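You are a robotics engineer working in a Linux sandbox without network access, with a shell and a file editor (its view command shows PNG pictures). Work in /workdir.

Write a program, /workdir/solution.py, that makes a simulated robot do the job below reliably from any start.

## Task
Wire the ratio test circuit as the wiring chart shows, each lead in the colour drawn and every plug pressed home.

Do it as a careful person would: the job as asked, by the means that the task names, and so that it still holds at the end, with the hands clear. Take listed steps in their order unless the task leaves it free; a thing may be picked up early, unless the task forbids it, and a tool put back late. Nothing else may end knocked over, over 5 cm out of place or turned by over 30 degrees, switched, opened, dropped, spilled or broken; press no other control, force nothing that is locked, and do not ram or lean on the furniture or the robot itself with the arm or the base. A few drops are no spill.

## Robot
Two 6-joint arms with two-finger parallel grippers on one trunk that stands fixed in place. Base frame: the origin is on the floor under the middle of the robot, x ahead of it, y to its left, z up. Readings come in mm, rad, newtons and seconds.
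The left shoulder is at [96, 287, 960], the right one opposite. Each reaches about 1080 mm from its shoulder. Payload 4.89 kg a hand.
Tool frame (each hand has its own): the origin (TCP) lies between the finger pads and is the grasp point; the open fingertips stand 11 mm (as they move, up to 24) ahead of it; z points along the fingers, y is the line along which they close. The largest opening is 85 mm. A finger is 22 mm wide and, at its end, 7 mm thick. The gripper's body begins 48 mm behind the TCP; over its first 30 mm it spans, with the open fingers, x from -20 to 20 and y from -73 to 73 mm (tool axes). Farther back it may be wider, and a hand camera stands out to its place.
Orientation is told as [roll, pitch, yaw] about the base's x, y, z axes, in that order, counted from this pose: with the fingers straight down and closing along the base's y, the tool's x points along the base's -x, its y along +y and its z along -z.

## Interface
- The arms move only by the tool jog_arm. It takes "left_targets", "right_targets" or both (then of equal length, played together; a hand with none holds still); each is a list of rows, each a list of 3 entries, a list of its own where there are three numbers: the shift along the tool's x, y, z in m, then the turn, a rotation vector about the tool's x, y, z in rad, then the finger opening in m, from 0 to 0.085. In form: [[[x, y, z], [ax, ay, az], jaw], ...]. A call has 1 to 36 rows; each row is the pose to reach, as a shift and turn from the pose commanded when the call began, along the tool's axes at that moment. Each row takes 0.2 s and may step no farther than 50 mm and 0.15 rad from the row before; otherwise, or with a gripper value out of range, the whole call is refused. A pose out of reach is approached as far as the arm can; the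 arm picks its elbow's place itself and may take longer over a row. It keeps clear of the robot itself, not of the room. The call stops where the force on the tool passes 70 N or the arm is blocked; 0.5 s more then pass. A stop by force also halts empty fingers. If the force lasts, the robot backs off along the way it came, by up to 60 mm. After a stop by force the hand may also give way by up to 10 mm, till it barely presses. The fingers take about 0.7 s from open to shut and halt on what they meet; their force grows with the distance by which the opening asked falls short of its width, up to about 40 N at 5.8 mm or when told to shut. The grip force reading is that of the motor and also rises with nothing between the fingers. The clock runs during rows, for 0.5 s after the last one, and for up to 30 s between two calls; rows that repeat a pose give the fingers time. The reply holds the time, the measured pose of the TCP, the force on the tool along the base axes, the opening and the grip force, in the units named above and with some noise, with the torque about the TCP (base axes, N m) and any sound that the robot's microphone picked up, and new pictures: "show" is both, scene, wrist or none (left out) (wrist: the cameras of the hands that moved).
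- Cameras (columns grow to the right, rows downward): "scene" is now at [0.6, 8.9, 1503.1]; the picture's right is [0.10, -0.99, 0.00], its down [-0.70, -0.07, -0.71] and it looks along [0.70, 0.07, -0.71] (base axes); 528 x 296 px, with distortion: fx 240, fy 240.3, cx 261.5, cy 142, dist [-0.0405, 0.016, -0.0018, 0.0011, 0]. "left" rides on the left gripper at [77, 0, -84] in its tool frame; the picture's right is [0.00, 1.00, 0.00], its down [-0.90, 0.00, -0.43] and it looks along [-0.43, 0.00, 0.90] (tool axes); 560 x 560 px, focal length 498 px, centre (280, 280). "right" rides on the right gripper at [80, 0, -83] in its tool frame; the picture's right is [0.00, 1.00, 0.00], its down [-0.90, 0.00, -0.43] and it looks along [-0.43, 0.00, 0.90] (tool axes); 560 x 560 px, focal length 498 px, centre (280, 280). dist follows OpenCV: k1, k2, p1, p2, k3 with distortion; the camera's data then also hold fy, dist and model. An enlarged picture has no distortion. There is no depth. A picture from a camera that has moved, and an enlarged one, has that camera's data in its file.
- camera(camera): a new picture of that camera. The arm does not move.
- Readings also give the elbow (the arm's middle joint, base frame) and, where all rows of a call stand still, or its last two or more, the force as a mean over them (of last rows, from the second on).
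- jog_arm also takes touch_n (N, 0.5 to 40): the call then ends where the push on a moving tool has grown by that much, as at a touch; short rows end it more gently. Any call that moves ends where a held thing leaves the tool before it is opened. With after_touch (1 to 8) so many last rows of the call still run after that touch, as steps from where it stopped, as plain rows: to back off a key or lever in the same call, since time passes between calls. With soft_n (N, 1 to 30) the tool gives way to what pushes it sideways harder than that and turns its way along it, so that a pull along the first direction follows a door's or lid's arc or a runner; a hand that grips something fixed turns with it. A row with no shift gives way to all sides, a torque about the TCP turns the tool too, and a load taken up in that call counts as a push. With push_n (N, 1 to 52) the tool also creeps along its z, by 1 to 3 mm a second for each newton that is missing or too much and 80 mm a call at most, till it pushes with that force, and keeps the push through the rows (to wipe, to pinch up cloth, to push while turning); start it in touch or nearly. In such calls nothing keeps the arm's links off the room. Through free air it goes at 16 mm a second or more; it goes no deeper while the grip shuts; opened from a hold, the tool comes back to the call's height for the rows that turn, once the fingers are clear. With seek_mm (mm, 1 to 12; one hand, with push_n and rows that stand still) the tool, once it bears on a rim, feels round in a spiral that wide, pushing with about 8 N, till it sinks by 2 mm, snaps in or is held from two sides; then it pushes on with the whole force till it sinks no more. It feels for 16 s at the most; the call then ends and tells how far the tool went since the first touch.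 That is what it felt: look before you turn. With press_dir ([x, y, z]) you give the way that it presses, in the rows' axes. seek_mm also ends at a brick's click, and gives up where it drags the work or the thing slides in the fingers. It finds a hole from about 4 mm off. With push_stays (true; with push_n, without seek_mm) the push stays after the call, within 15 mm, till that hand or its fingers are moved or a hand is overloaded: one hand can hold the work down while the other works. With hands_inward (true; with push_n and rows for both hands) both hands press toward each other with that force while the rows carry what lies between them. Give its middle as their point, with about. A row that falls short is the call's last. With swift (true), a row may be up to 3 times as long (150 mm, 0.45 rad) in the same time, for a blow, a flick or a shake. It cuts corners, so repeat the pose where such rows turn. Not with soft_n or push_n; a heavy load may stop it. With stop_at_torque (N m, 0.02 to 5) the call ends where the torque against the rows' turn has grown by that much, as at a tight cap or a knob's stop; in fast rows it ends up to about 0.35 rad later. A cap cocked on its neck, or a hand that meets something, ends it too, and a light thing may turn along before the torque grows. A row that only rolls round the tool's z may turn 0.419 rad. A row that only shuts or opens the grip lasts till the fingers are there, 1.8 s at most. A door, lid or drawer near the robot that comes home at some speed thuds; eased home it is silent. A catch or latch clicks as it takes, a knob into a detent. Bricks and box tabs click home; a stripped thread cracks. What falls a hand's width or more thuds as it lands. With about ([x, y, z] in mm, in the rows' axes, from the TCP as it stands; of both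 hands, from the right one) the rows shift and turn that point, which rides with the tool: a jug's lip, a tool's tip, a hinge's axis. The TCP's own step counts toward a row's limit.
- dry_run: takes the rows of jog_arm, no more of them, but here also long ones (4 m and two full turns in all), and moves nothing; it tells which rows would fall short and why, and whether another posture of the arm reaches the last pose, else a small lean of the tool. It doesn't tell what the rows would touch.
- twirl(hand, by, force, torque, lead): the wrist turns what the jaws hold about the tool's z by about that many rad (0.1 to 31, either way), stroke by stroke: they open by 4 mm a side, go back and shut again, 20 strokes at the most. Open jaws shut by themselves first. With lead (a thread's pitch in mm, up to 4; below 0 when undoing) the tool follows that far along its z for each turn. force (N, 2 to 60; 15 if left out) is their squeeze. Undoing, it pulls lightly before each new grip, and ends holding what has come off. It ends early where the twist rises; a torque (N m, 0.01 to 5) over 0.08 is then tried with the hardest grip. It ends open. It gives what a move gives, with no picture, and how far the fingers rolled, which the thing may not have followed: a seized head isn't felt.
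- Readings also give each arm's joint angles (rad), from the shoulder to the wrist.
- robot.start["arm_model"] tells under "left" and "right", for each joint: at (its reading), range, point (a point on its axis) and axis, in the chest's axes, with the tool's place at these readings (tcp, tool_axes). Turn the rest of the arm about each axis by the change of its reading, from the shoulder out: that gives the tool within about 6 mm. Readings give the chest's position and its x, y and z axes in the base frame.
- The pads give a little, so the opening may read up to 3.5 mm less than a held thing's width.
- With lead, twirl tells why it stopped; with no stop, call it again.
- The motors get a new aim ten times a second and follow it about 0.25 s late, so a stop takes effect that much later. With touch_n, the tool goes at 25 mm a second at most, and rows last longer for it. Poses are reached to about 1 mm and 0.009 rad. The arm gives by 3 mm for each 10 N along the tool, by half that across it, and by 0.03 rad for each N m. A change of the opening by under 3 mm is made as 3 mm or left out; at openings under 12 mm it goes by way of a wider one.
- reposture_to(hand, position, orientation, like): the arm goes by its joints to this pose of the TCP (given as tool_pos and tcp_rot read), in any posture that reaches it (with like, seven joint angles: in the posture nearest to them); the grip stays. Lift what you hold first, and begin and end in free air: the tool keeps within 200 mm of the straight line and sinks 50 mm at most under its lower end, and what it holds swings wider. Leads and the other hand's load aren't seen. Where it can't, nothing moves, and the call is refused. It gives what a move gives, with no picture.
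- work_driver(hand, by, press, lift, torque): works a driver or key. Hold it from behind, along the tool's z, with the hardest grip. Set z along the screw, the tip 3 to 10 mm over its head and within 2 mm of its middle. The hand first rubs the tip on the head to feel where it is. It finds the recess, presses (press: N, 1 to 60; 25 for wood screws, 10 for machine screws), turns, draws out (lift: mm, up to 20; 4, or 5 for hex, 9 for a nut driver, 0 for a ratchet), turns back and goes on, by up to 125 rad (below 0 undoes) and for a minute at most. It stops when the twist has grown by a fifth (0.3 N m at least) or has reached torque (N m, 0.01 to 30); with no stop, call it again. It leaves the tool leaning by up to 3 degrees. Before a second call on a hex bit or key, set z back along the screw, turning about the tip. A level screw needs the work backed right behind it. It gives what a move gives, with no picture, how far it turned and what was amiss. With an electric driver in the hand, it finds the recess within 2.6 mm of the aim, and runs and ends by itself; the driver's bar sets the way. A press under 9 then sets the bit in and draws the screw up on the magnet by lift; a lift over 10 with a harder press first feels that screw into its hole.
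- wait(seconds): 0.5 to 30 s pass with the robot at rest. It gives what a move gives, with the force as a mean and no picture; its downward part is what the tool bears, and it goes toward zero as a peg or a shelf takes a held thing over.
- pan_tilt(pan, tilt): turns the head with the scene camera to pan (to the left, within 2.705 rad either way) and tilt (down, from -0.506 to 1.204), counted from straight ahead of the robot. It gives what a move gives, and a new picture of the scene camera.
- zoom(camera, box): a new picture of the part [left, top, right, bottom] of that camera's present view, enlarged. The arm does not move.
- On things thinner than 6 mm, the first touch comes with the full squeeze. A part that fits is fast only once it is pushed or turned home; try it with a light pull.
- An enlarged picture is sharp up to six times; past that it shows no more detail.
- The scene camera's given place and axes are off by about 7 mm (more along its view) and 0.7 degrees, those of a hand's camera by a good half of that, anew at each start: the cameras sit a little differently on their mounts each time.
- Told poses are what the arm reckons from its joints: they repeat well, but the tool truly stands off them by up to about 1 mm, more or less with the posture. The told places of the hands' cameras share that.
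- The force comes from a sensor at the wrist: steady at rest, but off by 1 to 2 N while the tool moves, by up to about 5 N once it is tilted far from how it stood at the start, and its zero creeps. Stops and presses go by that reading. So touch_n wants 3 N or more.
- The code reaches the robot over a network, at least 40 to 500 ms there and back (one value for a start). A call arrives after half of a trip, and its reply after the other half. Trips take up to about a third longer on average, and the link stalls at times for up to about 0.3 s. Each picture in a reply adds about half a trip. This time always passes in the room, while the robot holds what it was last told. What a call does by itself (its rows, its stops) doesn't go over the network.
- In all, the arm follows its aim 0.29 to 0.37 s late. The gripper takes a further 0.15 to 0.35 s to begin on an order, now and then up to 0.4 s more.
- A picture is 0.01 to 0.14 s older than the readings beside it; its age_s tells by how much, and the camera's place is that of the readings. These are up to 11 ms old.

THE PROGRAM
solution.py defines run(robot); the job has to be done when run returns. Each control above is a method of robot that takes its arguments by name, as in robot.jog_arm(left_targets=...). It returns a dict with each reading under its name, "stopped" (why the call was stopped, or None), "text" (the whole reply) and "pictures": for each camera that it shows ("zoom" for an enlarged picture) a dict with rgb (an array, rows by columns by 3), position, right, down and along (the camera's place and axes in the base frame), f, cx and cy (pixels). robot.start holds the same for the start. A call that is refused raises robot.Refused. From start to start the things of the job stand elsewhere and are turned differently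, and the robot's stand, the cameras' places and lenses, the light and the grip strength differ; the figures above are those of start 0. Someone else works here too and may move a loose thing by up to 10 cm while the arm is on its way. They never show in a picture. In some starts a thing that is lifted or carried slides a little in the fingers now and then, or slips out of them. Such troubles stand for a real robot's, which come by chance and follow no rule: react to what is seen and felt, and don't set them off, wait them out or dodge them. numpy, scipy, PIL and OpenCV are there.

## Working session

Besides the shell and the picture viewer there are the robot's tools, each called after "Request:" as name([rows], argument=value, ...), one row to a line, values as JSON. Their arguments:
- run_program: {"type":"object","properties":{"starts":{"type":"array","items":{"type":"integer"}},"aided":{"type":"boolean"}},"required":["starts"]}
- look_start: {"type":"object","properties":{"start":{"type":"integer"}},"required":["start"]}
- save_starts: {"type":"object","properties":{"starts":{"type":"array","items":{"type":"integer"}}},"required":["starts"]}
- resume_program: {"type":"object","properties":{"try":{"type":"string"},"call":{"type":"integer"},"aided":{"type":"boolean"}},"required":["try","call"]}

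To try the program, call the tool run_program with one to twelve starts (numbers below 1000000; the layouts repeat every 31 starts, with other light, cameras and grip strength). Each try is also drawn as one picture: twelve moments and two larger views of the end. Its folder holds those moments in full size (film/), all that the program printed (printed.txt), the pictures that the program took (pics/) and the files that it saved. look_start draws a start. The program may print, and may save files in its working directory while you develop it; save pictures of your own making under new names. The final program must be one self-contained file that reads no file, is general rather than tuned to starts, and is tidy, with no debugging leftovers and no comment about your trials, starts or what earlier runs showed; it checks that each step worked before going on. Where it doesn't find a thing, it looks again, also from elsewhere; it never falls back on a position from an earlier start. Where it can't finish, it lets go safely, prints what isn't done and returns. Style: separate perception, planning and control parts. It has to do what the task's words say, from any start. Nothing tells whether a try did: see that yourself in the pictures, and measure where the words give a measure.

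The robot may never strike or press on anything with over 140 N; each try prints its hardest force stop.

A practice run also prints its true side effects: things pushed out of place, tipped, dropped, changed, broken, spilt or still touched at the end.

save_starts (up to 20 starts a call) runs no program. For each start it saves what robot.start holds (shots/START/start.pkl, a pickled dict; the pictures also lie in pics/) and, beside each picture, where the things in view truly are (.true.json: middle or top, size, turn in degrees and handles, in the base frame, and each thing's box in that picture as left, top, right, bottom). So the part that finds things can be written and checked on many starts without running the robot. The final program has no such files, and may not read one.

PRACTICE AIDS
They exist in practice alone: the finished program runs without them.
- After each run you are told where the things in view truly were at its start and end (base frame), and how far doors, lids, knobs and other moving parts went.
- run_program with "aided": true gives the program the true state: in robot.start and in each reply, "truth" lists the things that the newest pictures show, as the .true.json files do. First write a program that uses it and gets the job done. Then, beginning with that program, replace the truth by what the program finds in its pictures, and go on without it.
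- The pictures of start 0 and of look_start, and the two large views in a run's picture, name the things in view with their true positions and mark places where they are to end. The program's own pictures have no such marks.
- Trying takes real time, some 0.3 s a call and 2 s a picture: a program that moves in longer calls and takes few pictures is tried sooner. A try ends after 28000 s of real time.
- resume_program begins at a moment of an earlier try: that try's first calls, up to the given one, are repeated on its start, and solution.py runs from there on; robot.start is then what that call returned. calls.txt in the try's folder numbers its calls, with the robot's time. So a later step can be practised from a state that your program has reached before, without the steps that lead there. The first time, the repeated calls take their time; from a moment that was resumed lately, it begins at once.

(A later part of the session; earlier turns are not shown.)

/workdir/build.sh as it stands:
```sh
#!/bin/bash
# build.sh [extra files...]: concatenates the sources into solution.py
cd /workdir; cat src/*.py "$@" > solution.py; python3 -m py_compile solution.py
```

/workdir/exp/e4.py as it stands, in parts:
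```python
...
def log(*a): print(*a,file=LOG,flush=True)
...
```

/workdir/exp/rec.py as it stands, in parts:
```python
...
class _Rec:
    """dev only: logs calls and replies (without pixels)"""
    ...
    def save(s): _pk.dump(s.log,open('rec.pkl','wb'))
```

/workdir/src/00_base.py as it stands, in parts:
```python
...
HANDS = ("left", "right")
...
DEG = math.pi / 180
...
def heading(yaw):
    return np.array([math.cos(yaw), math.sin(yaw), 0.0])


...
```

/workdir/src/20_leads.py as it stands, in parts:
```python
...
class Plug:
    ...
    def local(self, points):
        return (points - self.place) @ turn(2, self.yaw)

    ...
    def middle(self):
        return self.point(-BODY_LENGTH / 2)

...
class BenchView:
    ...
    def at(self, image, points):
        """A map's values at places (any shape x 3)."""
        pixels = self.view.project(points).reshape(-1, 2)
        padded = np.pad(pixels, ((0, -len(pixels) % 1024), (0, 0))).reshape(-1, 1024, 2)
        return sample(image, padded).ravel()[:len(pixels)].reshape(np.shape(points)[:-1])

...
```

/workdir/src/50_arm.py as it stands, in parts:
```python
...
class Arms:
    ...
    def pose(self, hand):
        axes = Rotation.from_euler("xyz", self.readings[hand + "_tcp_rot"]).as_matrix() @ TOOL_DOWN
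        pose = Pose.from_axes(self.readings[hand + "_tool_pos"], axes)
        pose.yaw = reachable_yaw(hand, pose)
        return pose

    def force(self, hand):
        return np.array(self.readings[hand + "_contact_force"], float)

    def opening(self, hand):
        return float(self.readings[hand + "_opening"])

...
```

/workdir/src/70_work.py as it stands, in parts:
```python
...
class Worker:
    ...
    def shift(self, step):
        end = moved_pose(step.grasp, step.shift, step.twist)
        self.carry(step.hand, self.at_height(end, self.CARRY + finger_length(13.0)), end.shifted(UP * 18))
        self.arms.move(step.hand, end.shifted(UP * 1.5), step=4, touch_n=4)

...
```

```bash
cd /workdir && cat src/40_plan.py src/50_arm.py src/60_job.py
```

```text
# ======================================================================================
# Planning: what to do next
# ======================================================================================

@dataclass
class Step:
    """One plug to be seated in a socket, or else moved by a shift and a turn of the hand."""
    lead: Lead
    plug: Plug
    hand: str
    grasp: Grasp
    cost: float
    socket: int = None
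    shift: np.ndarray = None
    twist: float = 0.0


def seating_pose(place, yaw):
    return Pose(place, yaw, PLUG_TILT).placing(np.array([0.0, 0.0, 22.0]), place - 18.0 * heading(yaw))


class Planner:
    """Chooses the next step from the latest layout. Leads near the panels go first, since seated
    plugs would bar the way to them; a plug that can't be taken as it lies is moved to a free place."""

    def __init__(self, layout, instruments):
        self.layout, self.instruments = layout, instruments
        self.sockets = all_sockets(instruments)
        self.failures = []
        self.depth = 200.0          # how far from the panels the bench is known to reach

    def gap(self, points):
        return panel_gap(self.instruments, points)

    def grasps(self, view, plug):
        return GraspPlanner(view, plug, self.layout.plugs, self.instruments, self.failures)

    def cord_length(self, lead):
        spans = [np.linalg.norm(np.subtract(*self.sockets[list(wire.sockets)]))
                 for wire in self.layout.wires if wire.colour == lead.colour]
        return self.layout.lengths.get(lead.colour, max(spans) + 120.0)

    def free_sockets(self, lead):
        """The sockets still open to a lead. Leads not yet begun share the open wires by nearness."""
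        if lead.wire is not None:
            return [k for k in lead.wire.sockets if k not in [plug.socket for plug in lead.seated]]
        kin = [other for other in self.layout.leads if other.colour == lead.colour]
        fresh = [other for other in kin if other.wire is None]
        wires = [wire for wire in self.layout.wires
                 if wire.colour == lead.colour and all(wire is not other.wire for other in kin)]
        order = min(itertools.permutations(wires), key=lambda order: sum(
            (self.sockets[list(wire.sockets), 1].mean() - plug.point(-110.0)[1]) ** 2
            for wire, other in zip(order, fresh) for plug in other.plugs))
        return list(order[fresh.index(lead)].sockets)

    def hands_for(self, socket):
        pose = seating_pose(self.sockets[socket], 0.0)
        return [hand for hand in HANDS if reaches(hand, pose) and reaches(hand, pose.shifted(UP * 40))]

    def next_step(self):
        leads = [lead for lead in self.layout.leads if lead.loose]
        if not self.layout.seated and not self.failures:
            self.depth = max([self.depth] + [self.gap(plug.middle) - 15 for plug in self.layout.plugs])

        def urgency(lead):
            setbacks = sum(np.linalg.norm((spot - plug.middle)[:2]) < 30 for _, spot in self.failures for plug in lead.loose)
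            return min(self.gap(plug.middle) for plug in lead.loose) - 300 * len(lead.seated) + 150 * max(0, setbacks - 2)

        for lead in sorted(leads, key=urgency):
            seatings = self.seatings(lead)
            if seatings and min(step.grasp.cost for step in seatings) < 12:
                return min(seatings, key=lambda step: step.cost)
            steps = seatings + [step for plug in lead.loose for step in self.shiftings(lead, plug)]
            if steps:
                return min(steps, key=lambda step: step.cost)
        return None

    def seatings(self, lead):
        steps = []
        for plug in lead.loose:
            planner = self.grasps(best_view(self.layout.views, plug.middle), plug)
            grasp_by = functools.cache(planner.for_seating)
            for socket in self.free_sockets(lead):
                for hand in self.hands_for(socket):
                    grasp = grasp_by(hand)
                    if grasp:
                        across = max(0.0, -SIDE[hand] * (self.sockets[socket, 1] + plug.place[1]))
                        cost = grasp.cost + 0.005 * across + self.order_cost(lead, plug, socket)
                        steps.append(Step(lead, plug, hand, grasp, cost, socket))
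        return steps

    def order_cost(self, lead, plug, socket):
        """What it costs later to begin a lead with this plug and this socket."""
        twin, place = lead.twin(plug), self.sockets[socket]
        if lead.seated or twin is None:
            return 0.0
        drag = np.linalg.norm(place - (TAIL_END, 0, 0) - twin.tail) - (self.cord_length(lead) - 80)
        barred = sum(self.gap(other.middle) < 110 and abs(other.middle[1] - place[1]) < 65
                     for other in self.layout.plugs if other.socket is None and other is not plug)
        pin_side = self.gap(twin.middle) < 130 and twin.local(place)[0] > -40
        exposed = abs(self.gap(twin.middle) - self.depth / 2) > abs(self.gap(plug.middle) - self.depth / 2)
        return 0.06 * max(drag, 0.0) + 4.0 * barred + 4.0 * pin_side + 3.0 * exposed

    def shiftings(self, lead, plug):
        """Ways to move a plug to where it can be taken: by itself, or by its cord."""
        view = best_view(self.layout.views, plug.middle)
        twin, length = lead.twin(plug), self.cord_length(lead)
        ways = view.trace(plug, [twin] if twin else [], length)
        cord = (ways[twin] if twin and ways[twin][0] < 25 else ways[None])[1]
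        arcs = np.r_[0, np.cumsum(np.linalg.norm(np.diff(cord, axis=0), axis=1))]
        planner, steps = self.grasps(view, plug), []
        for hand in HANDS:
            grasps = [planner.for_shifting(hand)]
            for k in range(4, len(cord) - 3, 2):
                if arcs[k] > min(length - 120, 260) or len(grasps) > 8:
                    break
                found = view.cord_near(plug.colour, cord[k], math.atan2(*(cord[k + 2] - cord[k - 2])[1::-1]))
                if found and self.gap(found[0]) < self.depth + 15:
                    grasps += filter(None, [planner.for_cord(hand, *found, arcs[k])])
            for grasp in filter(None, grasps):
                steps += filter(None, [self.shifting(lead, plug, hand, grasp, cord[arcs < grasp.arc + 50])])
        return steps

    def clearance(self, plug, cord):
        """A function that tells how far places are from everything but this plug and stretch of its cord."""
        low = np.r_[self.sockets[:, 0].min() - 360, self.sockets[:, 1].min() - 200]
        high = self.sockets[:, :2].max(0) + (0, 200)
        cell = 2.5
        grid = np.dstack([*np.meshgrid(*(np.arange(a, b, cell) for a, b in zip(low, high)), indexing="ij")])
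        points = np.dstack([grid, np.full(grid.shape[:2], bench_height(self.instruments) + 4.0)])
        views = self.layout.views
        nearest = np.argmin([np.abs(points[..., 1] - view.view.pos[1]) for view in views], 0)
        full = (np.choose(nearest, [view.at(sum(view.solid.values()), points) for view in views]) > 0.5).astype(np.uint8)

        def draw(line, width, value):
            cells = np.round((line[:, :2] - low) / cell)[:, ::-1].astype(np.int32)
            cv2.polylines(full, [cells], False, value, round(width / cell))

        draw(cord, 10, 0)
        draw(plug.point(np.array([PIN_LENGTH - 6, -TAIL_END])), 22, 0)
        for other in self.layout.plugs:
            if other is not plug:
                draw(other.point(np.array([0, -TAIL_END])), 13 if other.socket is None else 45, 1)
        distances = ndimage.distance_transform_edt(1 - full) * cell
        return lambda places: ndimage.map_coordinates(distances, np.moveaxis((places[..., :2] - low) / cell, -1, 0),
                                                      order=1, mode="nearest")

    def shifting(self, lead, plug, hand, grasp, cord, least=25.0):
        """The best move with this grasp. A plug follows the hand as one piece with it, or
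        trails behind it on a longer stretch of cord."""
        shifts = np.array([far * heading(way * DEG) for far in (*np.arange(least, 120, 15), 130, 150, 175, 200, 230)
                           for way in range(0, 360, 15)])
        twists = np.zeros(len(shifts))
        if grasp.part != "cord":
            shifts, twists = np.tile(shifts, (5, 1)), np.repeat(np.array([0, 40, -40, 80, -80]) * DEG, len(shifts))
        ends = grasp.place + shifts
        if grasp.arc < 45:
            offset = (plug.middle - grasp.place)[None, :2]
            middles, yaws = laid_out(offset, ends, twists)[:, 0], plug.yaw + twists
        else:
            middles, link = np.tile(plug.middle, (len(ends), 1)), 0.95 * grasp.arc + TAIL_END - BODY_LENGTH / 2
            for share in np.linspace(0.05, 1, 20):
                away = (middles - grasp.place - share * shifts) * (1, 1, 0)
                middles -= away * np.maximum(1 - link / np.linalg.norm(away, axis=1), 0)[:, None]
            turned = np.minimum(np.linalg.norm(middles - plug.middle, axis=1) / 40, 1)
            yaws = plug.yaw + turned * wrap(np.arctan2(away[:, 1], away[:, 0]) - plug.yaw)
        clearance = self.clearance(plug, cord)
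        room = clearance(laid_out(patch((-16, 16), (0, 0), 8), middles, yaws)).min(1)
        gaps, travel = self.gap(middles), np.linalg.norm(shifts, axis=1)
        costs = (0.9 * np.maximum(22 - room, 0) + 0.12 * np.maximum(40 - room, 0)
                 + 0.4 * np.maximum(12 - clearance(ends), 0)
                 + 0.5 * np.maximum(45 + 30 * np.abs(np.sin(yaws)) - gaps, 0) + 0.03 * np.maximum(100 - gaps, 0)
                 + 0.025 * travel + 1.5 * np.abs(twists) + 4.0 * (np.abs(wrap(yaws)) > 125 * DEG)
                 + 20.0 * (np.linalg.norm(middles - plug.middle, axis=1) < least - 1))
        inside = ((np.maximum(gaps, self.gap(ends)) < self.depth) & (self.gap(ends) > 50)
                  & (middles[:, 1] < self.sockets[0, 1] + 90) & (middles[:, 1] > self.sockets[-1, 1] - 90))
        twin = lead.twin(plug)
        if twin is not None:
            spare = self.cord_length(lead) - grasp.arc - np.linalg.norm(ends - twin.tail, axis=1)
            costs += 0.05 * np.maximum(60 - spare, 0)
            if twin.socket is not None:
                inside &= spare > 35
        hands = {h for socket in self.free_sockets(lead) for h in self.hands_for(socket)}
        for k in sorted(np.nonzero(inside)[0], key=lambda k: costs[k])[:150]:
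            pose = moved_pose(grasp, shifts[k], twists[k])
            again = seating_pose(middles[k] + 16 * heading(yaws[k]), yaws[k])
            if (reaches(hand, pose) and abs(reachable_yaw(hand, pose) - reachable_yaw(hand, grasp.pose)) < math.pi
                    and any(reaches(h, again) for h in hands)
                    and clear_of(pose.to_base(hand_points(grasp.opening)), self.instruments, self.layout.seated)):
                doubt = 0.0 if grasp.part != "cord" else 2.0 + 0.02 * grasp.arc
                across = max(0.0, -SIDE[hand] * grasp.place[1])
                return Step(lead, plug, hand, grasp, 8.0 + grasp.cost + doubt + 0.01 * across + costs[k],
                            None, shifts[k], twists[k])
        return None


def moved_pose(grasp, shift, twist):
    """The hand's pose after a shift of the place that it holds and a turn about the upright there."""
    pose = grasp.pose
    return Pose(grasp.place + shift + turn(2, twist) @ (pose.pos - grasp.place), pose.yaw + twist, pose.tilt, pose.roll)


# ======================================================================================
# Control: the arms
# ======================================================================================

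class Arms:
    """Moves the hands to poses in the base frame and keeps the latest readings."""
    OPEN = 85.0
    MAX_ROWS = 36

    def __init__(self, robot):
        self.robot = robot
        self.readings = dict(robot.start)
        self.aim = {hand: self.pose(hand) for hand in HANDS}
        self.jaw = {hand: min(self.opening(hand), self.OPEN) for hand in HANDS}
        self.mount = {hand: np.zeros(6) for hand in HANDS}
        self.heard = ""

    def pose(self, hand):
        axes = Rotation.from_euler("xyz", self.readings[hand + "_tcp_rot"]).as_matrix() @ TOOL_DOWN
        pose = Pose.from_axes(self.readings[hand + "_tool_pos"], axes)
        pose.yaw = reachable_yaw(hand, pose)
        return pose

    def force(self, hand):
        return np.array(self.readings[hand + "_contact_force"], float)

    def opening(self, hand):
        return float(self.readings[hand + "_opening"])

    def _rows(self, hand, path, step):
        """Rows through the poses of a path, as shifts and turns from the present aim."""
        start = last = self.aim[hand]
        rows = []
        for pose in path:
            a = np.r_[last.pos, last.yaw, last.tilt, last.roll]
            b = np.r_[pose.pos, reachable_yaw(hand, pose), pose.tilt, pose.roll]
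            n = max(1, math.ceil(np.linalg.norm((b - a)[:3]) / step),
                    math.ceil(np.linalg.norm((b - a)[3:]) / 0.135))
            for k in range(1, n + 1):
                v = a + (b - a) * k / n
                last = Pose(v[:3], *v[3:])
                rows.append(last)
        return rows or [start]

    def _targets(self, hand, poses):
        start = self.aim[hand]
        return [[((pose.pos - start.pos) @ start.axes / 1000).tolist(),
                 Rotation.from_matrix(start.axes.T @ pose.axes).as_rotvec().tolist(),
                 self.jaw[hand] / 1000] for pose in poses]

    def move_both(self, paths, step=45.0, hold=0, loaded=False, **options):
        """Plays a path for each hand given. Returns why it was stopped, or None.
        Unless the tool is loaded, the known aim is drawn toward the measured pose."""
        rows = {hand: self._rows(hand, path, step) for hand, path in paths.items()}
        count = max(map(len, rows.values())) + hold
        rows = {hand: r + r[-1:] * (count - len(r)) for hand, r in rows.items()}
        self.heard = ""
        for first in range(0, count, self.MAX_ROWS):
            part = {hand: r[first:first + self.MAX_ROWS] for hand, r in rows.items()}
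            targets = {hand + "_targets": self._targets(hand, poses) for hand, poses in part.items()}
            reply = self.robot.jog_arm(**targets, **options)
            self.readings.update(reply)
            self.heard += " ".join(line for line in reply["text"].splitlines() if line.startswith("heard"))
            for hand, poses in part.items():
                self.aim[hand] = self._blend(poses[-1], self.pose(hand), reply["stopped"], loaded)
            if reply["stopped"]:
                return reply["stopped"]
        return None

    @staticmethod
    def _blend(aim, measured, stopped, loaded):
        gap = measured.pos - aim.pos
        turns = wrap(np.array([measured.yaw - aim.yaw, measured.tilt - aim.tilt, measured.roll - aim.roll]))
        if stopped:
            share = 1.0
        elif loaded:
            share = 0.0
        else:
            share = 1.0 if np.linalg.norm(gap) > 2.0 or np.abs(turns).max() > 0.015 else 0.3
        return Pose(aim.pos + share * gap, *(np.array([aim.yaw, aim.tilt, aim.roll]) + share * turns))

    def move(self, hand, *path, jaw=None, **options):
        if jaw is not None:
            self.jaw[hand] = jaw
        return self.move_both({hand: path}, **options)

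    def grip(self, hand, jaw, loaded=True):
        """Moves the fingers alone and gives the opening that they reach."""
        self.move(hand, self.aim[hand], jaw=jaw, hold=1, loaded=loaded)
        return self.opening(hand)

    def view(self, hand, box=None):
        """A picture of a hand's camera, or of a part of its view."""
        if box is None:
            picture = self.robot.camera(camera=hand)["pictures"][hand]
        else:
            picture = self.robot.zoom(camera=hand, box=[int(v) for v in box])["pictures"]["zoom"]
        return View(picture, self.mount[hand])


# ======================================================================================
# Control: finding the instruments and looking at the bench
# ======================================================================================

CAMERA_PLACE = np.array([78.0, 0.0, -84.0])     # in the tool frame, roughly


class Trouble(Exception):
    """A step went wrong in a way that the job cannot go on from."""


def looking_at(target, distance, yaw, tilt, lean=20 * DEG):
    """The pose that has the camera this far from a target, which lies lean off the tool's axis."""
    way = np.array([-math.sin(lean), 0.0, math.cos(lean)])
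    return Pose(target, yaw, tilt).placing(CAMERA_PLACE + distance * way, target)


def parked(hand):
    return Pose([450.0, 450.0 * SIDE[hand], 1100.0])


class Lookout:
    """Carries the cameras about, and knows the instruments as each hand has measured them."""
    SEARCH = ((500, 220, 1050, 25), (520, 330, 1050, 25), (450, 200, 1150, 25), (560, 150, 1080, 35))
    CALIBRATION = ((0.12, 270, -25, 25), (0.2, 230, 20, 35), (0.45, 300, 0, 5),
                   (0.55, 230, -20, 35), (0.85, 260, 25, 20), (0.9, 230, -5, 15))

    def __init__(self, arms):
        self.arms = arms
        self.instruments = None
        self.seen_by = {}

    @property
    def bench(self):
        return bench_height(self.instruments)

    def find_instruments(self):
        points = []
        for x, y, z, tilt in self.SEARCH:
            self.arms.move_both({hand: [Pose([x, y * SIDE[hand], z], 0.0, tilt * DEG)] for hand in HANDS})
            latest = [rough_sockets(self.arms.view(hand)) for hand in HANDS]
            points += latest
            for chosen in (latest, points):
                self.instruments = group_sockets(np.vstack(chosen))
                if tuple(i.count for i in self.instruments) == SOCKET_COUNTS:
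                    return
        raise Trouble("the instruments' sockets were not found")

    def read_chart(self):
        """Reads the chart, which stands behind the instruments, through enlarged pictures of the head camera."""
        robot = self.arms.robot
        self.arms.move_both({hand: [parked(hand)] for hand in HANDS})
        middle = all_sockets(self.instruments).mean(0)
        head = robot.camera(camera="scene")["pictures"]["scene"]
        for side, up, half in ((20, 290, 280), (20, 300, 210), (140, 300, 230), (-100, 300, 230), (20, 200, 260),
                               (20, 400, 260), (260, 290, 280), (-220, 290, 280)):
            target = middle + (130, side, up)
            if half != 280:
                way = target - head["position"]
                head = robot.pan_tilt(pan=math.atan2(way[1], way[0]),
                                      tilt=math.atan2(-way[2], math.hypot(*way[:2])))["pictures"]["scene"]
            view = View(head)
            corners = view.project(target + box_corners((0, 0), (-half, half), (-0.65 * half, 0.65 * half)))
            size = np.array(view.rgb.shape[1::-1])
            box = np.r_[np.clip(corners.min(0), 0, size - 20), np.clip(corners.max(0), 20, size)]
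            wires = read_chart(robot.zoom(camera="scene", box=box.astype(int).tolist())["pictures"]["zoom"]["rgb"])
            if wires:
                return wires
        raise Trouble("the wiring chart could not be read")

    def calibrate(self):
        """Looks at the sockets from several sides, which places them and the hands' cameras."""
        sockets = all_sockets(self.instruments)
        spans = {"left": (sockets[0], sockets[np.abs(sockets[:, 1] + 20).argmin()]),
                 "right": (sockets[np.abs(sockets[:, 1] - 20).argmin()], sockets[-1])}
        views = {hand: [] for hand in HANDS}
        counts = {}
        for farther in (0.0, 40.0):
            for share, distance, yaw, tilt in self.CALIBRATION:
                self.arms.move_both({hand: [looking_at(a + share * (b - a), distance + farther, yaw * DEG, tilt * DEG)]
                                     for hand, (a, b) in spans.items()})
                for hand in HANDS:
                    views[hand].append(self.arms.view(hand))
            errors = []
            for hand in HANDS:
                self.arms.mount[hand], self.seen_by[hand], error, seen = calibrate(
                    views[hand], self.instruments, np.zeros(6))
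                counts[hand] = [part.sum() * (np.mean(part > 1) > 0.6) for part in
                                np.split(seen, np.cumsum(SOCKET_COUNTS)[:-1])]
                errors.append(error)
            if max(errors) < 0.6 and np.maximum(*counts.values()).min() > 0:
                break
        else:
            raise Trouble("the sockets could not be measured")
        self.instruments = [self.seen_by[max(HANDS, key=lambda hand: counts[hand][k])][k]
                            for k in range(len(SOCKET_COUNTS))]
        for hand in HANDS:
            self.seen_by[hand] = [own if count else shared for own, shared, count in
                                  zip(self.seen_by[hand], self.instruments, counts[hand])]

    def socket(self, hand, index):
        """A socket's place for that hand, and the way that a plug goes in."""
        yaws = np.repeat([i.yaw for i in self.instruments], SOCKET_COUNTS)
        return all_sockets(self.seen_by[hand])[index], yaws[index]

    def bench_view(self, hand):
        view = self.arms.view(hand)
        tip = self.arms.pose(hand).to_base([11.0, 0.0, finger_length(self.arms.opening(hand))])
        return BenchView(view, self.seen_by[hand], int(view.project(tip)[1]) - 8)

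    def survey(self, shift=np.zeros(3)):
        """Both hands' pictures of the whole bench."""
        middle = all_sockets(self.instruments).mean(0) + shift
        self.arms.jaw.update({hand: Arms.OPEN for hand in HANDS})
        self.arms.move_both({hand: [Pose(middle + (-250, 220 * SIDE[hand], 450))] for hand in HANDS})
        return [self.bench_view(hand) for hand in HANDS]

    def close_up(self, hand, place, opening):
        """A picture from straight above a place on the bench, with the other hand out of the way."""
        other = HANDS[hand == "left"]
        pose = looking_at(np.r_[place[:2], self.bench], 285.0, 0.0, -12 * DEG, 12 * DEG)
        self.arms.jaw[hand] = opening
        self.arms.move_both({hand: [pose], other: [parked(other)]})
        return self.bench_view(hand)
```

```bash
cd /workdir && cat src/70_work.py exp/rec.py dev/load.py dev/t8.py
```

```text
# ======================================================================================
# Control: taking, moving and seating plugs, and the job as a whole
# ======================================================================================

class Setback(Exception):
    """A step did not work; the bench is looked over again."""


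class Worker:
    """Carries out the planner's steps with one hand at a time."""
    CARRY = 68.0                    # this high over the bench, fingertips pass over seated plugs
    CLEAR = 175.0                   # this high, the TCP may move anywhere
    STANDOFF = 20.0                 # of the pin from the panel, for the last look
    MOST_PUSH = 50.0
    HAND_BOX = (145, 275, 415, 545)

    def __init__(self, arms, lookout, layout, planner):
        self.arms, self.lookout, self.layout, self.planner = arms, lookout, layout, planner

    def at_height(self, pose, height):
        return pose.shifted(UP * (self.lookout.bench + height - pose.pos[2]))

    def perform(self, step):
        try:
            self.look_again(step)
            self.take(step.hand, step.grasp)
            if step.socket is None:
                self.shift(step)
            else:
                self.seat(step)
        except Setback as setback:
            print(f"{step.plug.colour} plug: {setback}")
            self.planner.failures.append((step.grasp.part, step.grasp.place))
        self.let_go(step.hand)

    def look_again(self, step):
        """Checks the step's grasp on a close picture, and corrects it."""
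        grasp, old = step.grasp, step.plug
        view = self.lookout.close_up(step.hand, grasp.place, grasp.opening)
        if grasp.part == "cord":
            found = view.cord_near(old.colour, grasp.place, grasp.pose.yaw)
            better = found and self.planner.grasps(view, old).for_cord(step.hand, *found, grasp.arc)
        else:
            near = [plug for plug in view.plugs(old.colour, self.layout.seated)
                    if np.linalg.norm(plug.middle - old.middle) < 9]
            if not near:
                raise Setback("it is no longer there")
            old.place, old.yaw = near[0].place, near[0].yaw
            planner = self.planner.grasps(view, old)
            better = (planner.for_shifting if step.socket is None else planner.for_seating)(step.hand)
        if not better:
            raise Setback("there is no room for the fingers")
        step.grasp = better

    def take(self, hand, grasp):
        arms, pose = self.arms, grasp.pose
        away = np.array([-10.0, 0.0, 0.0]) * (self.planner.gap(pose.pos) < 80)
        stopped = arms.move(hand, self.at_height(pose.shifted(away), self.CLEAR), pose.shifted(away + UP * 50),
                            jaw=grasp.opening, hold=1)
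        stopped = stopped or arms.move(hand, pose.shifted(UP * 18), step=12, touch_n=6, hold=1)
        if stopped:
            raise Setback("something is in the hand's way")
        if grasp.part == "cord":
            arms.move(hand, pose.shifted(UP * 5), pose.shifted(UP * -2.5), step=2.5, touch_n=3, loaded=True)
            arms.move(hand, arms.pose(hand).shifted(UP * 0.4), hold=1, loaded=True)
        else:
            arms.move(hand, pose, step=4, touch_n=5, hold=1, loaded=True)
        if arms.pose(hand).pos[2] > pose.pos[2] + 2.5:
            raise Setback("the fingers did not get down beside it")
        width = arms.grip(hand, 0.0)
        least, most = {"body": (11.5, 15.2), "end": (1.5, 15.2), "cord": (1.2, 5.5)}[grasp.part]
        if not least < width < most:
            raise Setback(f"the fingers shut to {width:.1f} mm")
        self.carry(hand, arms.aim[hand].shifted(UP * 3), arms.aim[hand].shifted(UP * 3 + grasp.slide),
                   *self.way_up(arms.aim[hand].shifted(grasp.slide)))

    def way_up(self, pose):
        """Up to the carrying height, and far enough from the panels to turn."""
        lifted = self.at_height(pose, self.CARRY + finger_length(13.0))
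        return [pose.shifted(UP * 18), lifted.shifted((-max(0.0, 70 - self.planner.gap(pose.pos)), 0, 0))]

    def carry(self, hand, *path, **options):
        """Moves what the hand holds, gently enough to notice a cord that catches."""
        stopped = self.arms.move(hand, *path, **{"step": 14.0, "touch_n": 9.0, **options})
        if self.arms.opening(hand) < 1.0:
            raise Setback("it slipped out")
        if stopped:
            raise Setback("it caught on something or slipped")

    def shift(self, step):
        end = moved_pose(step.grasp, step.shift, step.twist)
        self.carry(step.hand, self.at_height(end, self.CARRY + finger_length(13.0)), end.shifted(UP * 18))
        self.arms.move(step.hand, end.shifted(UP * 1.5), step=4, touch_n=4)

    def let_go(self, hand):
        """Sets down whatever the hand still holds, opens it and takes it up out of the way."""
        arms = self.arms
        if arms.jaw[hand] == 0.0:
            pose = arms.pose(hand)
            low = pose_over(pose.pos, pose.yaw, pose.tilt, pose.roll, 13.0, self.lookout.bench + HIGH_TIPS)
            if arms.opening(hand) > 1.0 and pose.pos[2] > low.pos[2] + 6:
                arms.move(hand, pose.shifted(UP * (low.pos[2] - pose.pos[2])), step=5, touch_n=4)
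            arms.grip(hand, arms.opening(hand) + 7.0)
        pose = arms.aim[hand]
        away = np.array([-1.0, 0.0, 0.0]) * (self.planner.gap(pose.pos) < 80)
        if pose.pos[2] < self.lookout.bench + self.CLEAR:
            arms.move(hand, pose.shifted(UP * 20 + 2 * away), self.at_height(pose.shifted(25 * away), self.CLEAR), step=25)

    def seat(self, step):
        arms, hand = self.arms, step.hand
        place, yaw = self.lookout.socket(hand, step.socket)
        hold = Hold((step.plug.place - step.grasp.pose.pos) @ step.grasp.pose.axes * (1, 0, 1), PLUG_TILT)

        def at(depth):
            """The pose that has the pin this deep in the socket."""
            pose = Pose(place, yaw, max(hold.tilt, PLUG_TILT - 3 * DEG))
            tip = hold.place + PIN_LENGTH * Pose(place, 0.0, hold.tilt).axes[0]
            return pose.placing(tip, place + depth * heading(yaw))

        over = self.CARRY + BODY_HALF - SOCKET_HEIGHT
        self.carry(hand, at(-45).shifted(UP * over), at(-self.STANDOFF).shifted(UP * over), at(-self.STANDOFF), hold=2)
        for attempt in range(4):
            hold, place = self.sight(step, hold, place, yaw, at)
            if self.enter(hand, at, yaw, feel=attempt >= 2):
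                break
            arms.move(hand, at(-self.STANDOFF), step=6, hold=2)
        else:
            self.put_back(step, "its pin did not find the socket")
        if not self.press_home(hand, at, yaw):
            arms.move(hand, at(-self.STANDOFF), step=4)
            self.put_back(step, "it did not snap home")
        arms.move(hand, arms.pose(hand), step=4, hold=1)
        arms.grip(hand, 23.0)
        step.plug.place, step.plug.yaw, step.plug.socket = self.planner.sockets[step.socket], yaw, step.socket
        step.lead.wire = next(wire for wire in self.layout.wires if step.socket in wire.sockets)
        print(f"{step.plug.colour} plug: seated in socket {step.socket + 1}")

    def sight(self, step, hold, place, yaw, at):
        """Measures how the plug sits in the fingers and where the socket is, in one picture."""
        view = self.arms.view(step.hand, self.HAND_BOX)
        pose = self.arms.pose(step.hand)
        seen = fit_hold(view, pose, hold)
        seated = Pose(place, yaw, max(seen.tilt, PLUG_TILT - 3 * DEG)).placing(seen.place, place)
        if seen.clarity < 0.6 or not shows_colour(view, pose, seen, step.plug.colour):
            self.put_back(step, "it can't be made out between the fingers")
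        if not (2 * DEG < seen.tilt < 28 * DEG and seen.place[2] < 30.5
                and clear_of(seated.to_base(hand_points(13.0)), self.planner.instruments, [], 0.5)):
            self.put_back(step, "it sits badly in the fingers")
        ring = find_ring(view, place, yaw)
        return seen, place if ring is None else ring

    def enter(self, hand, at, yaw, feel):
        """Brings the pin into the socket's mouth; tells whether it went in."""
        arms = self.arms
        self.carry(hand, at(-3), step=5, hold=2)
        self.rest_force = arms.force(hand)
        if feel:
            arms.move(hand, at(0), step=1.5, loaded=True)
            arms.move(hand, arms.aim[hand], hold=5, push_n=12, seek_mm=4,
                      press_dir=(heading(yaw) @ arms.aim[hand].axes).tolist())
        else:
            arms.move(hand, at(5), step=2, hold=2, loaded=True)
        return (arms.pose(hand).pos - at(0).pos) @ heading(yaw) > 2.2

    def press_home(self, hand, at, yaw):
        """Pushes on, a few newtons more at a time, until the plug has snapped in."""
        arms, snapped = self.arms, "snap" in self.arms.heard
        start = arms.aim[hand]
        entered = (start.pos - at(0).pos) @ heading(yaw)
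        for depth in np.arange(PIN_LENGTH + 2, PIN_LENGTH + 22, 2.0):
            stopped = arms.move(hand, start.shifted((depth - entered) * heading(yaw)), step=2.5, hold=2, loaded=True)
            snapped = snapped or "snap" in arms.heard
            push = (self.rest_force - arms.force(hand)) @ heading(yaw)
            if stopped or push > self.MOST_PUSH or (snapped and push > 14):
                break
        return snapped

    def put_back(self, step, why):
        """Lays the plug that the hand holds before a socket down on a free place, and gives the step up."""
        hand, pose = step.hand, self.arms.aim[step.hand]
        low = pose_over(pose.pos, pose.yaw, pose.tilt, 0.0, 13.0, self.lookout.bench + HIGH_TIPS)
        held = Grasp(low, 20.0, 0.0, "body", np.r_[pose.pos[:2], self.lookout.bench + BODY_HALF])
        step.plug.place, step.plug.yaw = held.place + 18.0 * heading(pose.yaw), pose.yaw
        spot = self.planner.shifting(step.lead, step.plug, hand, held, step.plug.point(np.array([0.0, -TAIL_END])))
        if spot is not None:
            self.carry(hand, *self.way_up(pose)[1:])
            self.shift(spot)
        raise Setback(why)


def run(robot):
    arms = Arms(robot)
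    lookout = Lookout(arms)
    try:
        lookout.find_instruments()
        layout = Layout(lookout.read_chart())
        lookout.calibrate()
    except Trouble as trouble:
        print(f"Nothing is wired: {trouble}.")
        return
    planner = Planner(layout, lookout.instruments)
    worker = Worker(arms, lookout, layout, planner)
    viewpoints = [np.array(v, float) for v in ((0, 0, 0), (-70, 60, 0), (50, -60, -60), (-40, -90, 0), (30, 90, -60))]
    idle = 0
    for _ in range(70):
        layout.update(lookout.survey(viewpoints[idle]))
        if len(layout.seated) == 2 * len(layout.wires):
            break
        step = planner.next_step()
        idle = 0 if step else idle + 1
        if idle == len(viewpoints):
            break
        if step:
            worker.perform(step)
    arms.move_both({hand: [parked(hand)] for hand in HANDS})
    seated = [plug.socket for plug in layout.seated]
    for wire in layout.wires:
        for socket in wire.sockets:
            if socket not in seated:
                print(f"Not done: socket {socket + 1} from the left lacks its {wire.colour} plug.")

import pickle as _pk, time as _time, traceback as _tb
class _Rec:
    """dev only: logs calls and replies (without pixels)"""
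    def __init__(s, robot):
        s.r=robot; s.start=robot.start; s.Refused=robot.Refused; s.log=[('start',{},s._strip(robot.start))]; s.t=0; s.n=0
    def _strip(s,r):
        d={k:v for k,v in r.items() if k!='pictures'}
        d['pictures']={k:{a:b for a,b in v.items() if a!='rgb'} for k,v in (r.get('pictures') or {}).items()}
        return d
    def __getattr__(s,name):
        f=getattr(s.r,name)
        def g(**kw):
            s.n+=1
            try: r=f(**kw)
            except s.Refused as e:
                s.log.append((name,kw,{'refused':str(e)})); print('REFUSED',name,e); raise
            s.log.append((name,kw,s._strip(r))); s.t=r.get('t',s.t)
            if s.n%20==0: s.save()
            return r
        return g
    def save(s): _pk.dump(s.log,open('rec.pkl','wb'))
"""dev helpers: load sources and recorded runs"""
import glob, json, os, pickle, sys
import numpy as np, cv2
from PIL import Image
np.set_printoptions(precision=2,suppress=True,linewidth=200)
for f in sorted(glob.glob('/workdir/src/*.py')):
    exec(compile(open(f).read(),f,'exec'),globals())
def pic(path):
    d=json.load(open(path[:-4]+'.json')); d['rgb']=np.array(Image.open(path).convert('RGB')); return d
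def pics(run): return sorted(glob.glob(f'/workdir/runs/{run}/pics/*.png'))
def save(name,rgb): Image.fromarray(np.clip(rgb,0,255).astype(np.uint8)).save('/workdir/tmp/'+name)
def tile(ims,cols):
    h=max(i.shape[0] for i in ims); w=max(i.shape[1] for i in ims); rows=(len(ims)+cols-1)//cols
    W=np.zeros((rows*h,cols*w,3),np.uint8)
    for k,i in enumerate(ims):
        if i.ndim==2: i=np.dstack([i]*3)
        W[k//cols*h:k//cols*h+i.shape[0],k%cols*w:k%cols*w+i.shape[1]]=np.clip(i,0,255)
    return W
def data7(s):
    c=f'/workdir/tmp/cal7_{s}.pkl'; P=pics(f'007_start{s}')
    if not os.path.exists(c):
        V={h:[View(pic(p)) for p in P[3:-3] if h in p] for h in HANDS}
        ins=group_sockets(np.vstack([rough_sockets(V[h][0]) for h in HANDS]))
        out={}
        for h in HANDS:
            m,I,e,n=calibrate(V[h],ins,np.zeros(6)); out[h]=(m,[(i.centre,i.yaw,i.count) for i in I],n)
        pickle.dump(out,open(c,'wb'))
    out=pickle.load(open(c,'rb'))
    mounts={h:out[h][0] for h in HANDS}
    ins=[Instrument(*out['left' if k<2 else 'right'][1][k]) for k in range(4)]
    return mounts,ins,{'left':View(pic(P[-3]),mounts['left']),'right':View(pic(P[-2]),mounts['right'])},P
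RGB={'red':(255,0,0),'yellow':(255,255,0),'green':(0,255,0),'blue':(0,100,255),'black':(255,255,255)}
def share_image(B): return np.clip(sum(B.shares[c][...,None]*np.array(RGB[c]) for c in RGB),0,255).astype(np.uint8)
def draw_plug(im,view,p,z=1.0,col=(255,0,255),text=True):
    c=view.project(p.point(np.array([0,0,-32,-32.]),np.array([-6.5,6.5,6.5,-6.5])))*z+(z-1)/2
    cv2.polylines(im,[np.round(c*16).astype(np.int32)],True,col,1,cv2.LINE_AA,4)
    a=np.round(view.project(p.point(np.array([0,18.])))*z+(z-1)/2).astype(int)
    cv2.line(im,tuple(a[0]),tuple(a[1]),col,1,cv2.LINE_AA)
    if text: cv2.putText(im,f'{p.score*100:.0f}',tuple(a[1]),0,0.4,(0,0,0),1,cv2.LINE_AA)
def draw_path(im,view,pts,z=1.0,col=(255,255,255)):
    cv2.polylines(im,[np.round((view.project(pts)*z+(z-1)/2)*16).astype(np.int32)],False,col,1,cv2.LINE_AA,4)
def run_data(run):
    d=f'/workdir/runs/{run}'; cal=pickle.load(open(d+'/cal.pkl','rb'))
    return cal['mount'],{h:[Instrument(*i) for i in cal['seen'][h]] for h in HANDS},pickle.load(open(d+'/rec.pkl','rb'))
def pictures_of(run):
    """(file, call name, kwargs, latest readings) for each picture taken by a call"""
    rec=pickle.load(open(f'/workdir/runs/{run}/rec.pkl','rb')); files=pics(run)[3:]; out=[]; rd=dict(rec[0][2])
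    for name,kw,r in rec[1:]:
        rd={**rd,**r}
        for k in r.get('pictures',{}): out.append((files[len(out)],name,kw,rd))
    return out
def pose_of(rd,h):
    return Pose.from_axes(rd[h+'_tool_pos'],Rotation.from_euler('xyz',rd[h+'_tcp_rot']).as_matrix()@TOOL_DOWN)
def draw_hold(im,view,pose,hold):
    ax=Pose(hold.place,0.0,hold.tilt).axes
    E=np.vstack([plug_edges()[0],[[(0,2,0),(18,2,0)],[(0,-2,0),(18,-2,0)],[(18,-2,0),(18,2,0)]]])
    px=view.project(pose.to_base(hold.place+E@ax))
    for a,b in np.round(px*16).astype(int): cv2.line(im,tuple(a),tuple(b),(255,0,255),1,cv2.LINE_AA,4)
from load import *
import time
W=[Wire(c,k) for c,k in (('red',(0,4)),('blue',(1,5)),('blue',(2,6)),('black',(3,10)),('yellow',(7,11)),('red',(9,13)),('yellow',(12,14)),('green',(8,15)))]
def desc(st):
    if st is None: return 'None'
    g=st.grasp
    return f'{st.plug.colour}@{st.plug.middle[:2].round()} {st.hand} '+(f'sock {st.socket}' if st.socket is not None else f'shift {st.shift[:2].round()} tw {st.twist/DEG:.0f}')+f' cost {st.cost:.1f} [{g.part} c{g.cost:.1f} x{st.plug.local(g.place)[0]:.0f} arc{g.arc:.0f} o{g.opening:.0f} t{g.pose.tilt/DEG:.0f} r{g.pose.roll/DEG:.0f} y{g.pose.yaw/DEG:.0f} z{g.pose.pos[2]-740:.0f} sl{np.linalg.norm(g.slide):.0f}]'
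if __name__=='__main__':
  for s in map(int,sys.argv[1:]):
    mounts,ins,V,P=data7(s); t=time.time()
    L=Layout(W); L.update([BenchView(V[h],ins,345) for h in HANDS]); t1=time.time()
    Pn=Planner(L,ins); st=Pn.next_step()
    print(s,{k:round(v) for k,v in L.lengths.items()},{k:round(v) for k,v in L.certainty.items()},round(Pn.depth),f'{t1-t:.1f} {time.time()-t1:.1f}')
    print('   NEXT',desc(st))
    for lead in L.leads:
        for p in lead.loose:
            se=[x for x in Pn.seatings(lead) if x.plug is p]
            if not se or min(x.grasp.cost for x in se)>3:
                t=time.time(); sh=Pn.shiftings(lead,p) if not se else []
                print('    ',desc(min(se+sh,key=lambda x:x.cost,default=None)),p.colour,round(float(Pn.gap(p.middle))),f'{time.time()-t:.1f}')
```

```bash
cd /workdir && cat > exp/wrap.py <<'EOF'

import builtins as _bi
_run=run
def _desc(st):
    if st is None: return 'None'
    g=st.grasp
    return f'{st.plug.colour}@{st.plug.middle[:2].round()} {st.hand} '+(f'sock {st.socket}' if st.socket is not None else f'shift {st.shift[:2].round()} tw {st.twist/DEG:.0f}')+f' cost {st.cost:.1f} [{g.part} c{g.cost:.1f} x{st.plug.local(g.place)[0]:.0f} arc{g.arc:.0f} o{g.opening:.0f} t{g.pose.tilt/DEG:.0f} r{g.pose.roll/DEG:.0f} y{g.pose.yaw/DEG:.0f} z{g.pose.pos[2]-740:.0f} sl{np.linalg.norm(g.slide):.0f}]'
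def run(robot):
    np.set_printoptions(precision=1,suppress=True,linewidth=200)
    rec=_Rec(robot); log=open('log.txt','w'); states=[]; said=[]
    def npic(): return sum(len(r.get('pictures',{})) for n,k,r in rec.log[1:])
    def L(*a): log.write(f'[{rec.n} t{rec.t:.0f} p{npic()}] '+' '.join(map(str,a))+'\n'); log.flush()
    def P(*a):
        L('>>',*a)
        if 'seated in' not in a[0]: said.append(' '.join(map(str,a)))
    G=globals(); G['print']=P
    def hook(owner,name,after):
        f=owner[name] if isinstance(owner,dict) else getattr(owner,name)
        def g(*a,**k):
            t=_time.process_time(); r=f(*a,**k); after(r,_time.process_time()-t,*a); return r
        if isinstance(owner,dict): owner[name]=g
        else: setattr(owner,name,g)
    def cal(r,dt,s):
        _pk.dump(dict(mount=s.arms.mount,seen={h:[(i.centre,i.yaw,i.count) for i in s.seen_by[h]] for h in HANDS},ins=[(i.centre,i.yaw,i.count) for i in s.instruments]),open('cal.pkl','wb'))
    def nxt(st,dt,s):
        lay=s.layout
        L('STEP',len(states),_desc(st),f'{dt:.1f}s','n',len(lay.seated),len(lay.plugs),{k[:3]:round(v) for k,v in lay.certainty.items() if v<80})
        states.append(dict(n=rec.n,pic=npic(),leads=[(l.colour,[(p.place.copy(),p.yaw,p.score,p.socket) for p in l.plugs],l.wire and l.wire.sockets) for l in lay.leads],
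            lengths=dict(lay.lengths),certainty=dict(lay.certainty),failures=list(s.failures),depth=s.depth,
            step=st and dict(place=st.grasp.place,pose=(st.grasp.pose.pos,st.grasp.pose.yaw,st.grasp.pose.tilt,st.grasp.pose.roll),opening=st.grasp.opening,shift=st.shift,socket=st.socket,hand=st.hand,desc=_desc(st))))
        _pk.dump(states,open('states.pkl','wb'))
    hook(Lookout,'calibrate',cal); hook(Planner,'next_step',nxt)
    hook(Worker,'look_again',lambda r,dt,s,st: L('   again',_desc(st)))
    hook(Arms,'grip',lambda r,dt,s,h,j: L('   grip',j,'->',r) if j==0 else None)
    hook(G,'fit_hold',lambda r,dt,v,p,e: L('   hold',r.place,f'tilt {r.tilt/DEG:.1f} cl {r.clarity:.2f} exp',e.place))
    hook(G,'find_ring',lambda r,dt,v,p,y: L('   ring',None if r is None else r-p))
    hook(Worker,'enter',lambda r,dt,s,h,*a: L('   enter',r,s.arms.force(h)))
    hook(Worker,'press_home',lambda r,dt,s,h,at,yaw: L('   home',r,s.arms.force(h),f'{(s.arms.pose(h).pos-at(0).pos)@heading(yaw):.1f}'))
    hook(Arms,'move_both',lambda r,dt,s,paths: L('   STOP',r,[(s.pose(h).pos,s.force(h),s.opening(h)) for h in paths]) if r else None)
    try: _run(rec)
    except BaseException:
        L(_tb.format_exc()); said.append(_tb.format_exc()[-300:])
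    finally:
        rec.save(); L('END')
    _bi.print(len(states),'steps',len(said),'remarks;',said[-2:])
EOF
./build.sh exp/rec.py exp/wrap.py && echo ok
```

```text
ok
```

Request:
run_program(starts=[0,3])

```text
start 0: the program ran to its end; ended at 1050 s after 455 calls; force stops 0; side effects: none; picture: runs/009_start0/film.png
truly, at the start (base frame, mm): red patch lead middle [781.0, 450.0, 744.0]; red test plug middle [830.0, 344.0, 746.0], turned -165.0 degrees; red test plug middle [819.0, 335.0, 746.0], turned -155.0 degrees; black patch lead middle [567.0, 349.0, 735.0]; black test plug middle [647.0, 199.0, 746.0], turned -159.0 degrees; black test plug middle [606.0, 184.0, 746.0], turned -159.0 degrees; red patch lead middle [700.0, -251.0, 744.0]; red test plug middle [684.0, -132.0, 746.0], turned -1.0 degrees; red test plug middle [727.0, -133.0, 747.0], turned -3.0 degrees; blue patch lead middle [754.0, 118.0, 743.0]; blue test plug middle [824.0, 20.0, 746.0], turned -153.0 degrees; blue test plug middle [785.0, 0.0, 746.0], turned -153.0 degrees; blue patch lead middle [742.0, 449.0, 744.0]; blue test plug middle [738.0, 326.0, 746.0], turned 168.0 degrees; blue test plug middle [696.0, 340.0, 746.0], turned 168.0 degrees; yellow patch lead middle [750.0, -201.0, 743.0]
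truly, at the end (base frame, mm): red patch lead middle [778.0, 362.0, 764.0]; red test plug middle [857.0, 260.0, 780.0], turned -90.0 degrees; red test plug middle [858.0, 470.0, 780.0], turned -90.0 degrees; black patch lead middle [749.0, 163.0, 762.0]; black test plug middle [858.0, -30.0, 780.0], turned -90.0 degrees; black test plug middle [858.0, 350.0, 780.0], turned -90.0 degrees; red patch lead middle [757.0, -49.0, 766.0]; red test plug middle [858.0, 60.0, 780.0], turned -141.0 degrees; blue patch lead middle [792.0, 294.0, 769.0]; blue test plug middle [858.0, 390.0, 780.0], turned -90.0 degrees; blue test plug middle [858.0, 180.0, 780.0], turned -90.0 degrees; blue patch lead middle [772.0, 328.0, 766.0]; blue test plug middle [858.0, 220.0, 780.0], turned -90.0 degrees; blue test plug middle [858.0, 430.0, 780.0], turned -90.0 degrees; yellow patch lead middle [744.0, -176.0, 760.0]; yellow test plug middle [858.0, -240.0, 780.0], turned -90.0 degrees
25 steps 4 remarks; ['red plug: it is no longer there', "red plug: it can't be made out between the fingers"]

start 3: the program ran to its end; ended at 837 s after 369 calls; force stops 0; side effects: none; picture: runs/009_start3/film.png
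truly, at the start (base frame, mm): red patch lead middle [830.0, 347.0, 743.0]; red test plug middle [824.0, 224.0, 746.0], turned 162.0 degrees; red test plug middle [782.0, 237.0, 746.0], turned 162.0 degrees; black patch lead middle [551.0, 206.0, 707.0]; black test plug middle [645.0, 78.0, 747.0], turned -146.0 degrees; black test plug middle [607.0, 57.0, 747.0], turned -155.0 degrees; red patch lead middle [673.0, -280.0, 744.0]; red test plug middle [687.0, -158.0, 747.0], turned -14.0 degrees; red test plug middle [728.0, -173.0, 746.0], turned -15.0 degrees; blue patch lead middle [775.0, 109.0, 743.0]; blue test plug middle [828.0, 0.0, 746.0], turned -164.0 degrees; blue test plug middle [785.0, -12.0, 746.0], turned -165.0 degrees; blue patch lead middle [660.0, 320.0, 743.0]; blue test plug middle [687.0, 202.0, 746.0], turned -178.0 degrees; blue test plug middle [643.0, 201.0, 746.0], turned -178.0 degrees; yellow patch lead middle [788.0, -269.0, 743.0]
truly, at the end (base frame, mm): red patch lead middle [772.0, 317.0, 762.0]; red test plug middle [858.0, 210.0, 780.0], turned -90.0 degrees; red test plug middle [858.0, 420.0, 780.0], turned -90.0 degrees; black patch lead middle [734.0, 108.0, 762.0]; black test plug middle [858.0, -80.0, 780.0], turned -18.0 degrees; black test plug middle [858.0, 300.0, 780.0], turned -90.0 degrees; red patch lead middle [756.0, -110.0, 762.0]; red test plug middle [858.0, 10.0, 780.0], turned -90.0 degrees; blue patch lead middle [788.0, 241.0, 767.0]; blue test plug middle [858.0, 340.0, 780.0], turned -90.0 degrees; blue test plug middle [858.0, 130.0, 780.0], turned -90.0 degrees; blue patch lead middle [772.0, 276.0, 765.0]; blue test plug middle [858.0, 170.0, 780.0], turned -90.0 degrees; blue test plug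 middle [858.0, 380.0, 780.0], turned -90.0 degrees; yellow patch lead middle [756.0, -224.0, 761.0]; yellow test plug middle [858.0, -290.0, 780.0], turned -90.0 degrees
18 steps 2 remarks; ['green plug: it caught on something or slipped', "green plug: it can't be made out between the fingers"]
```

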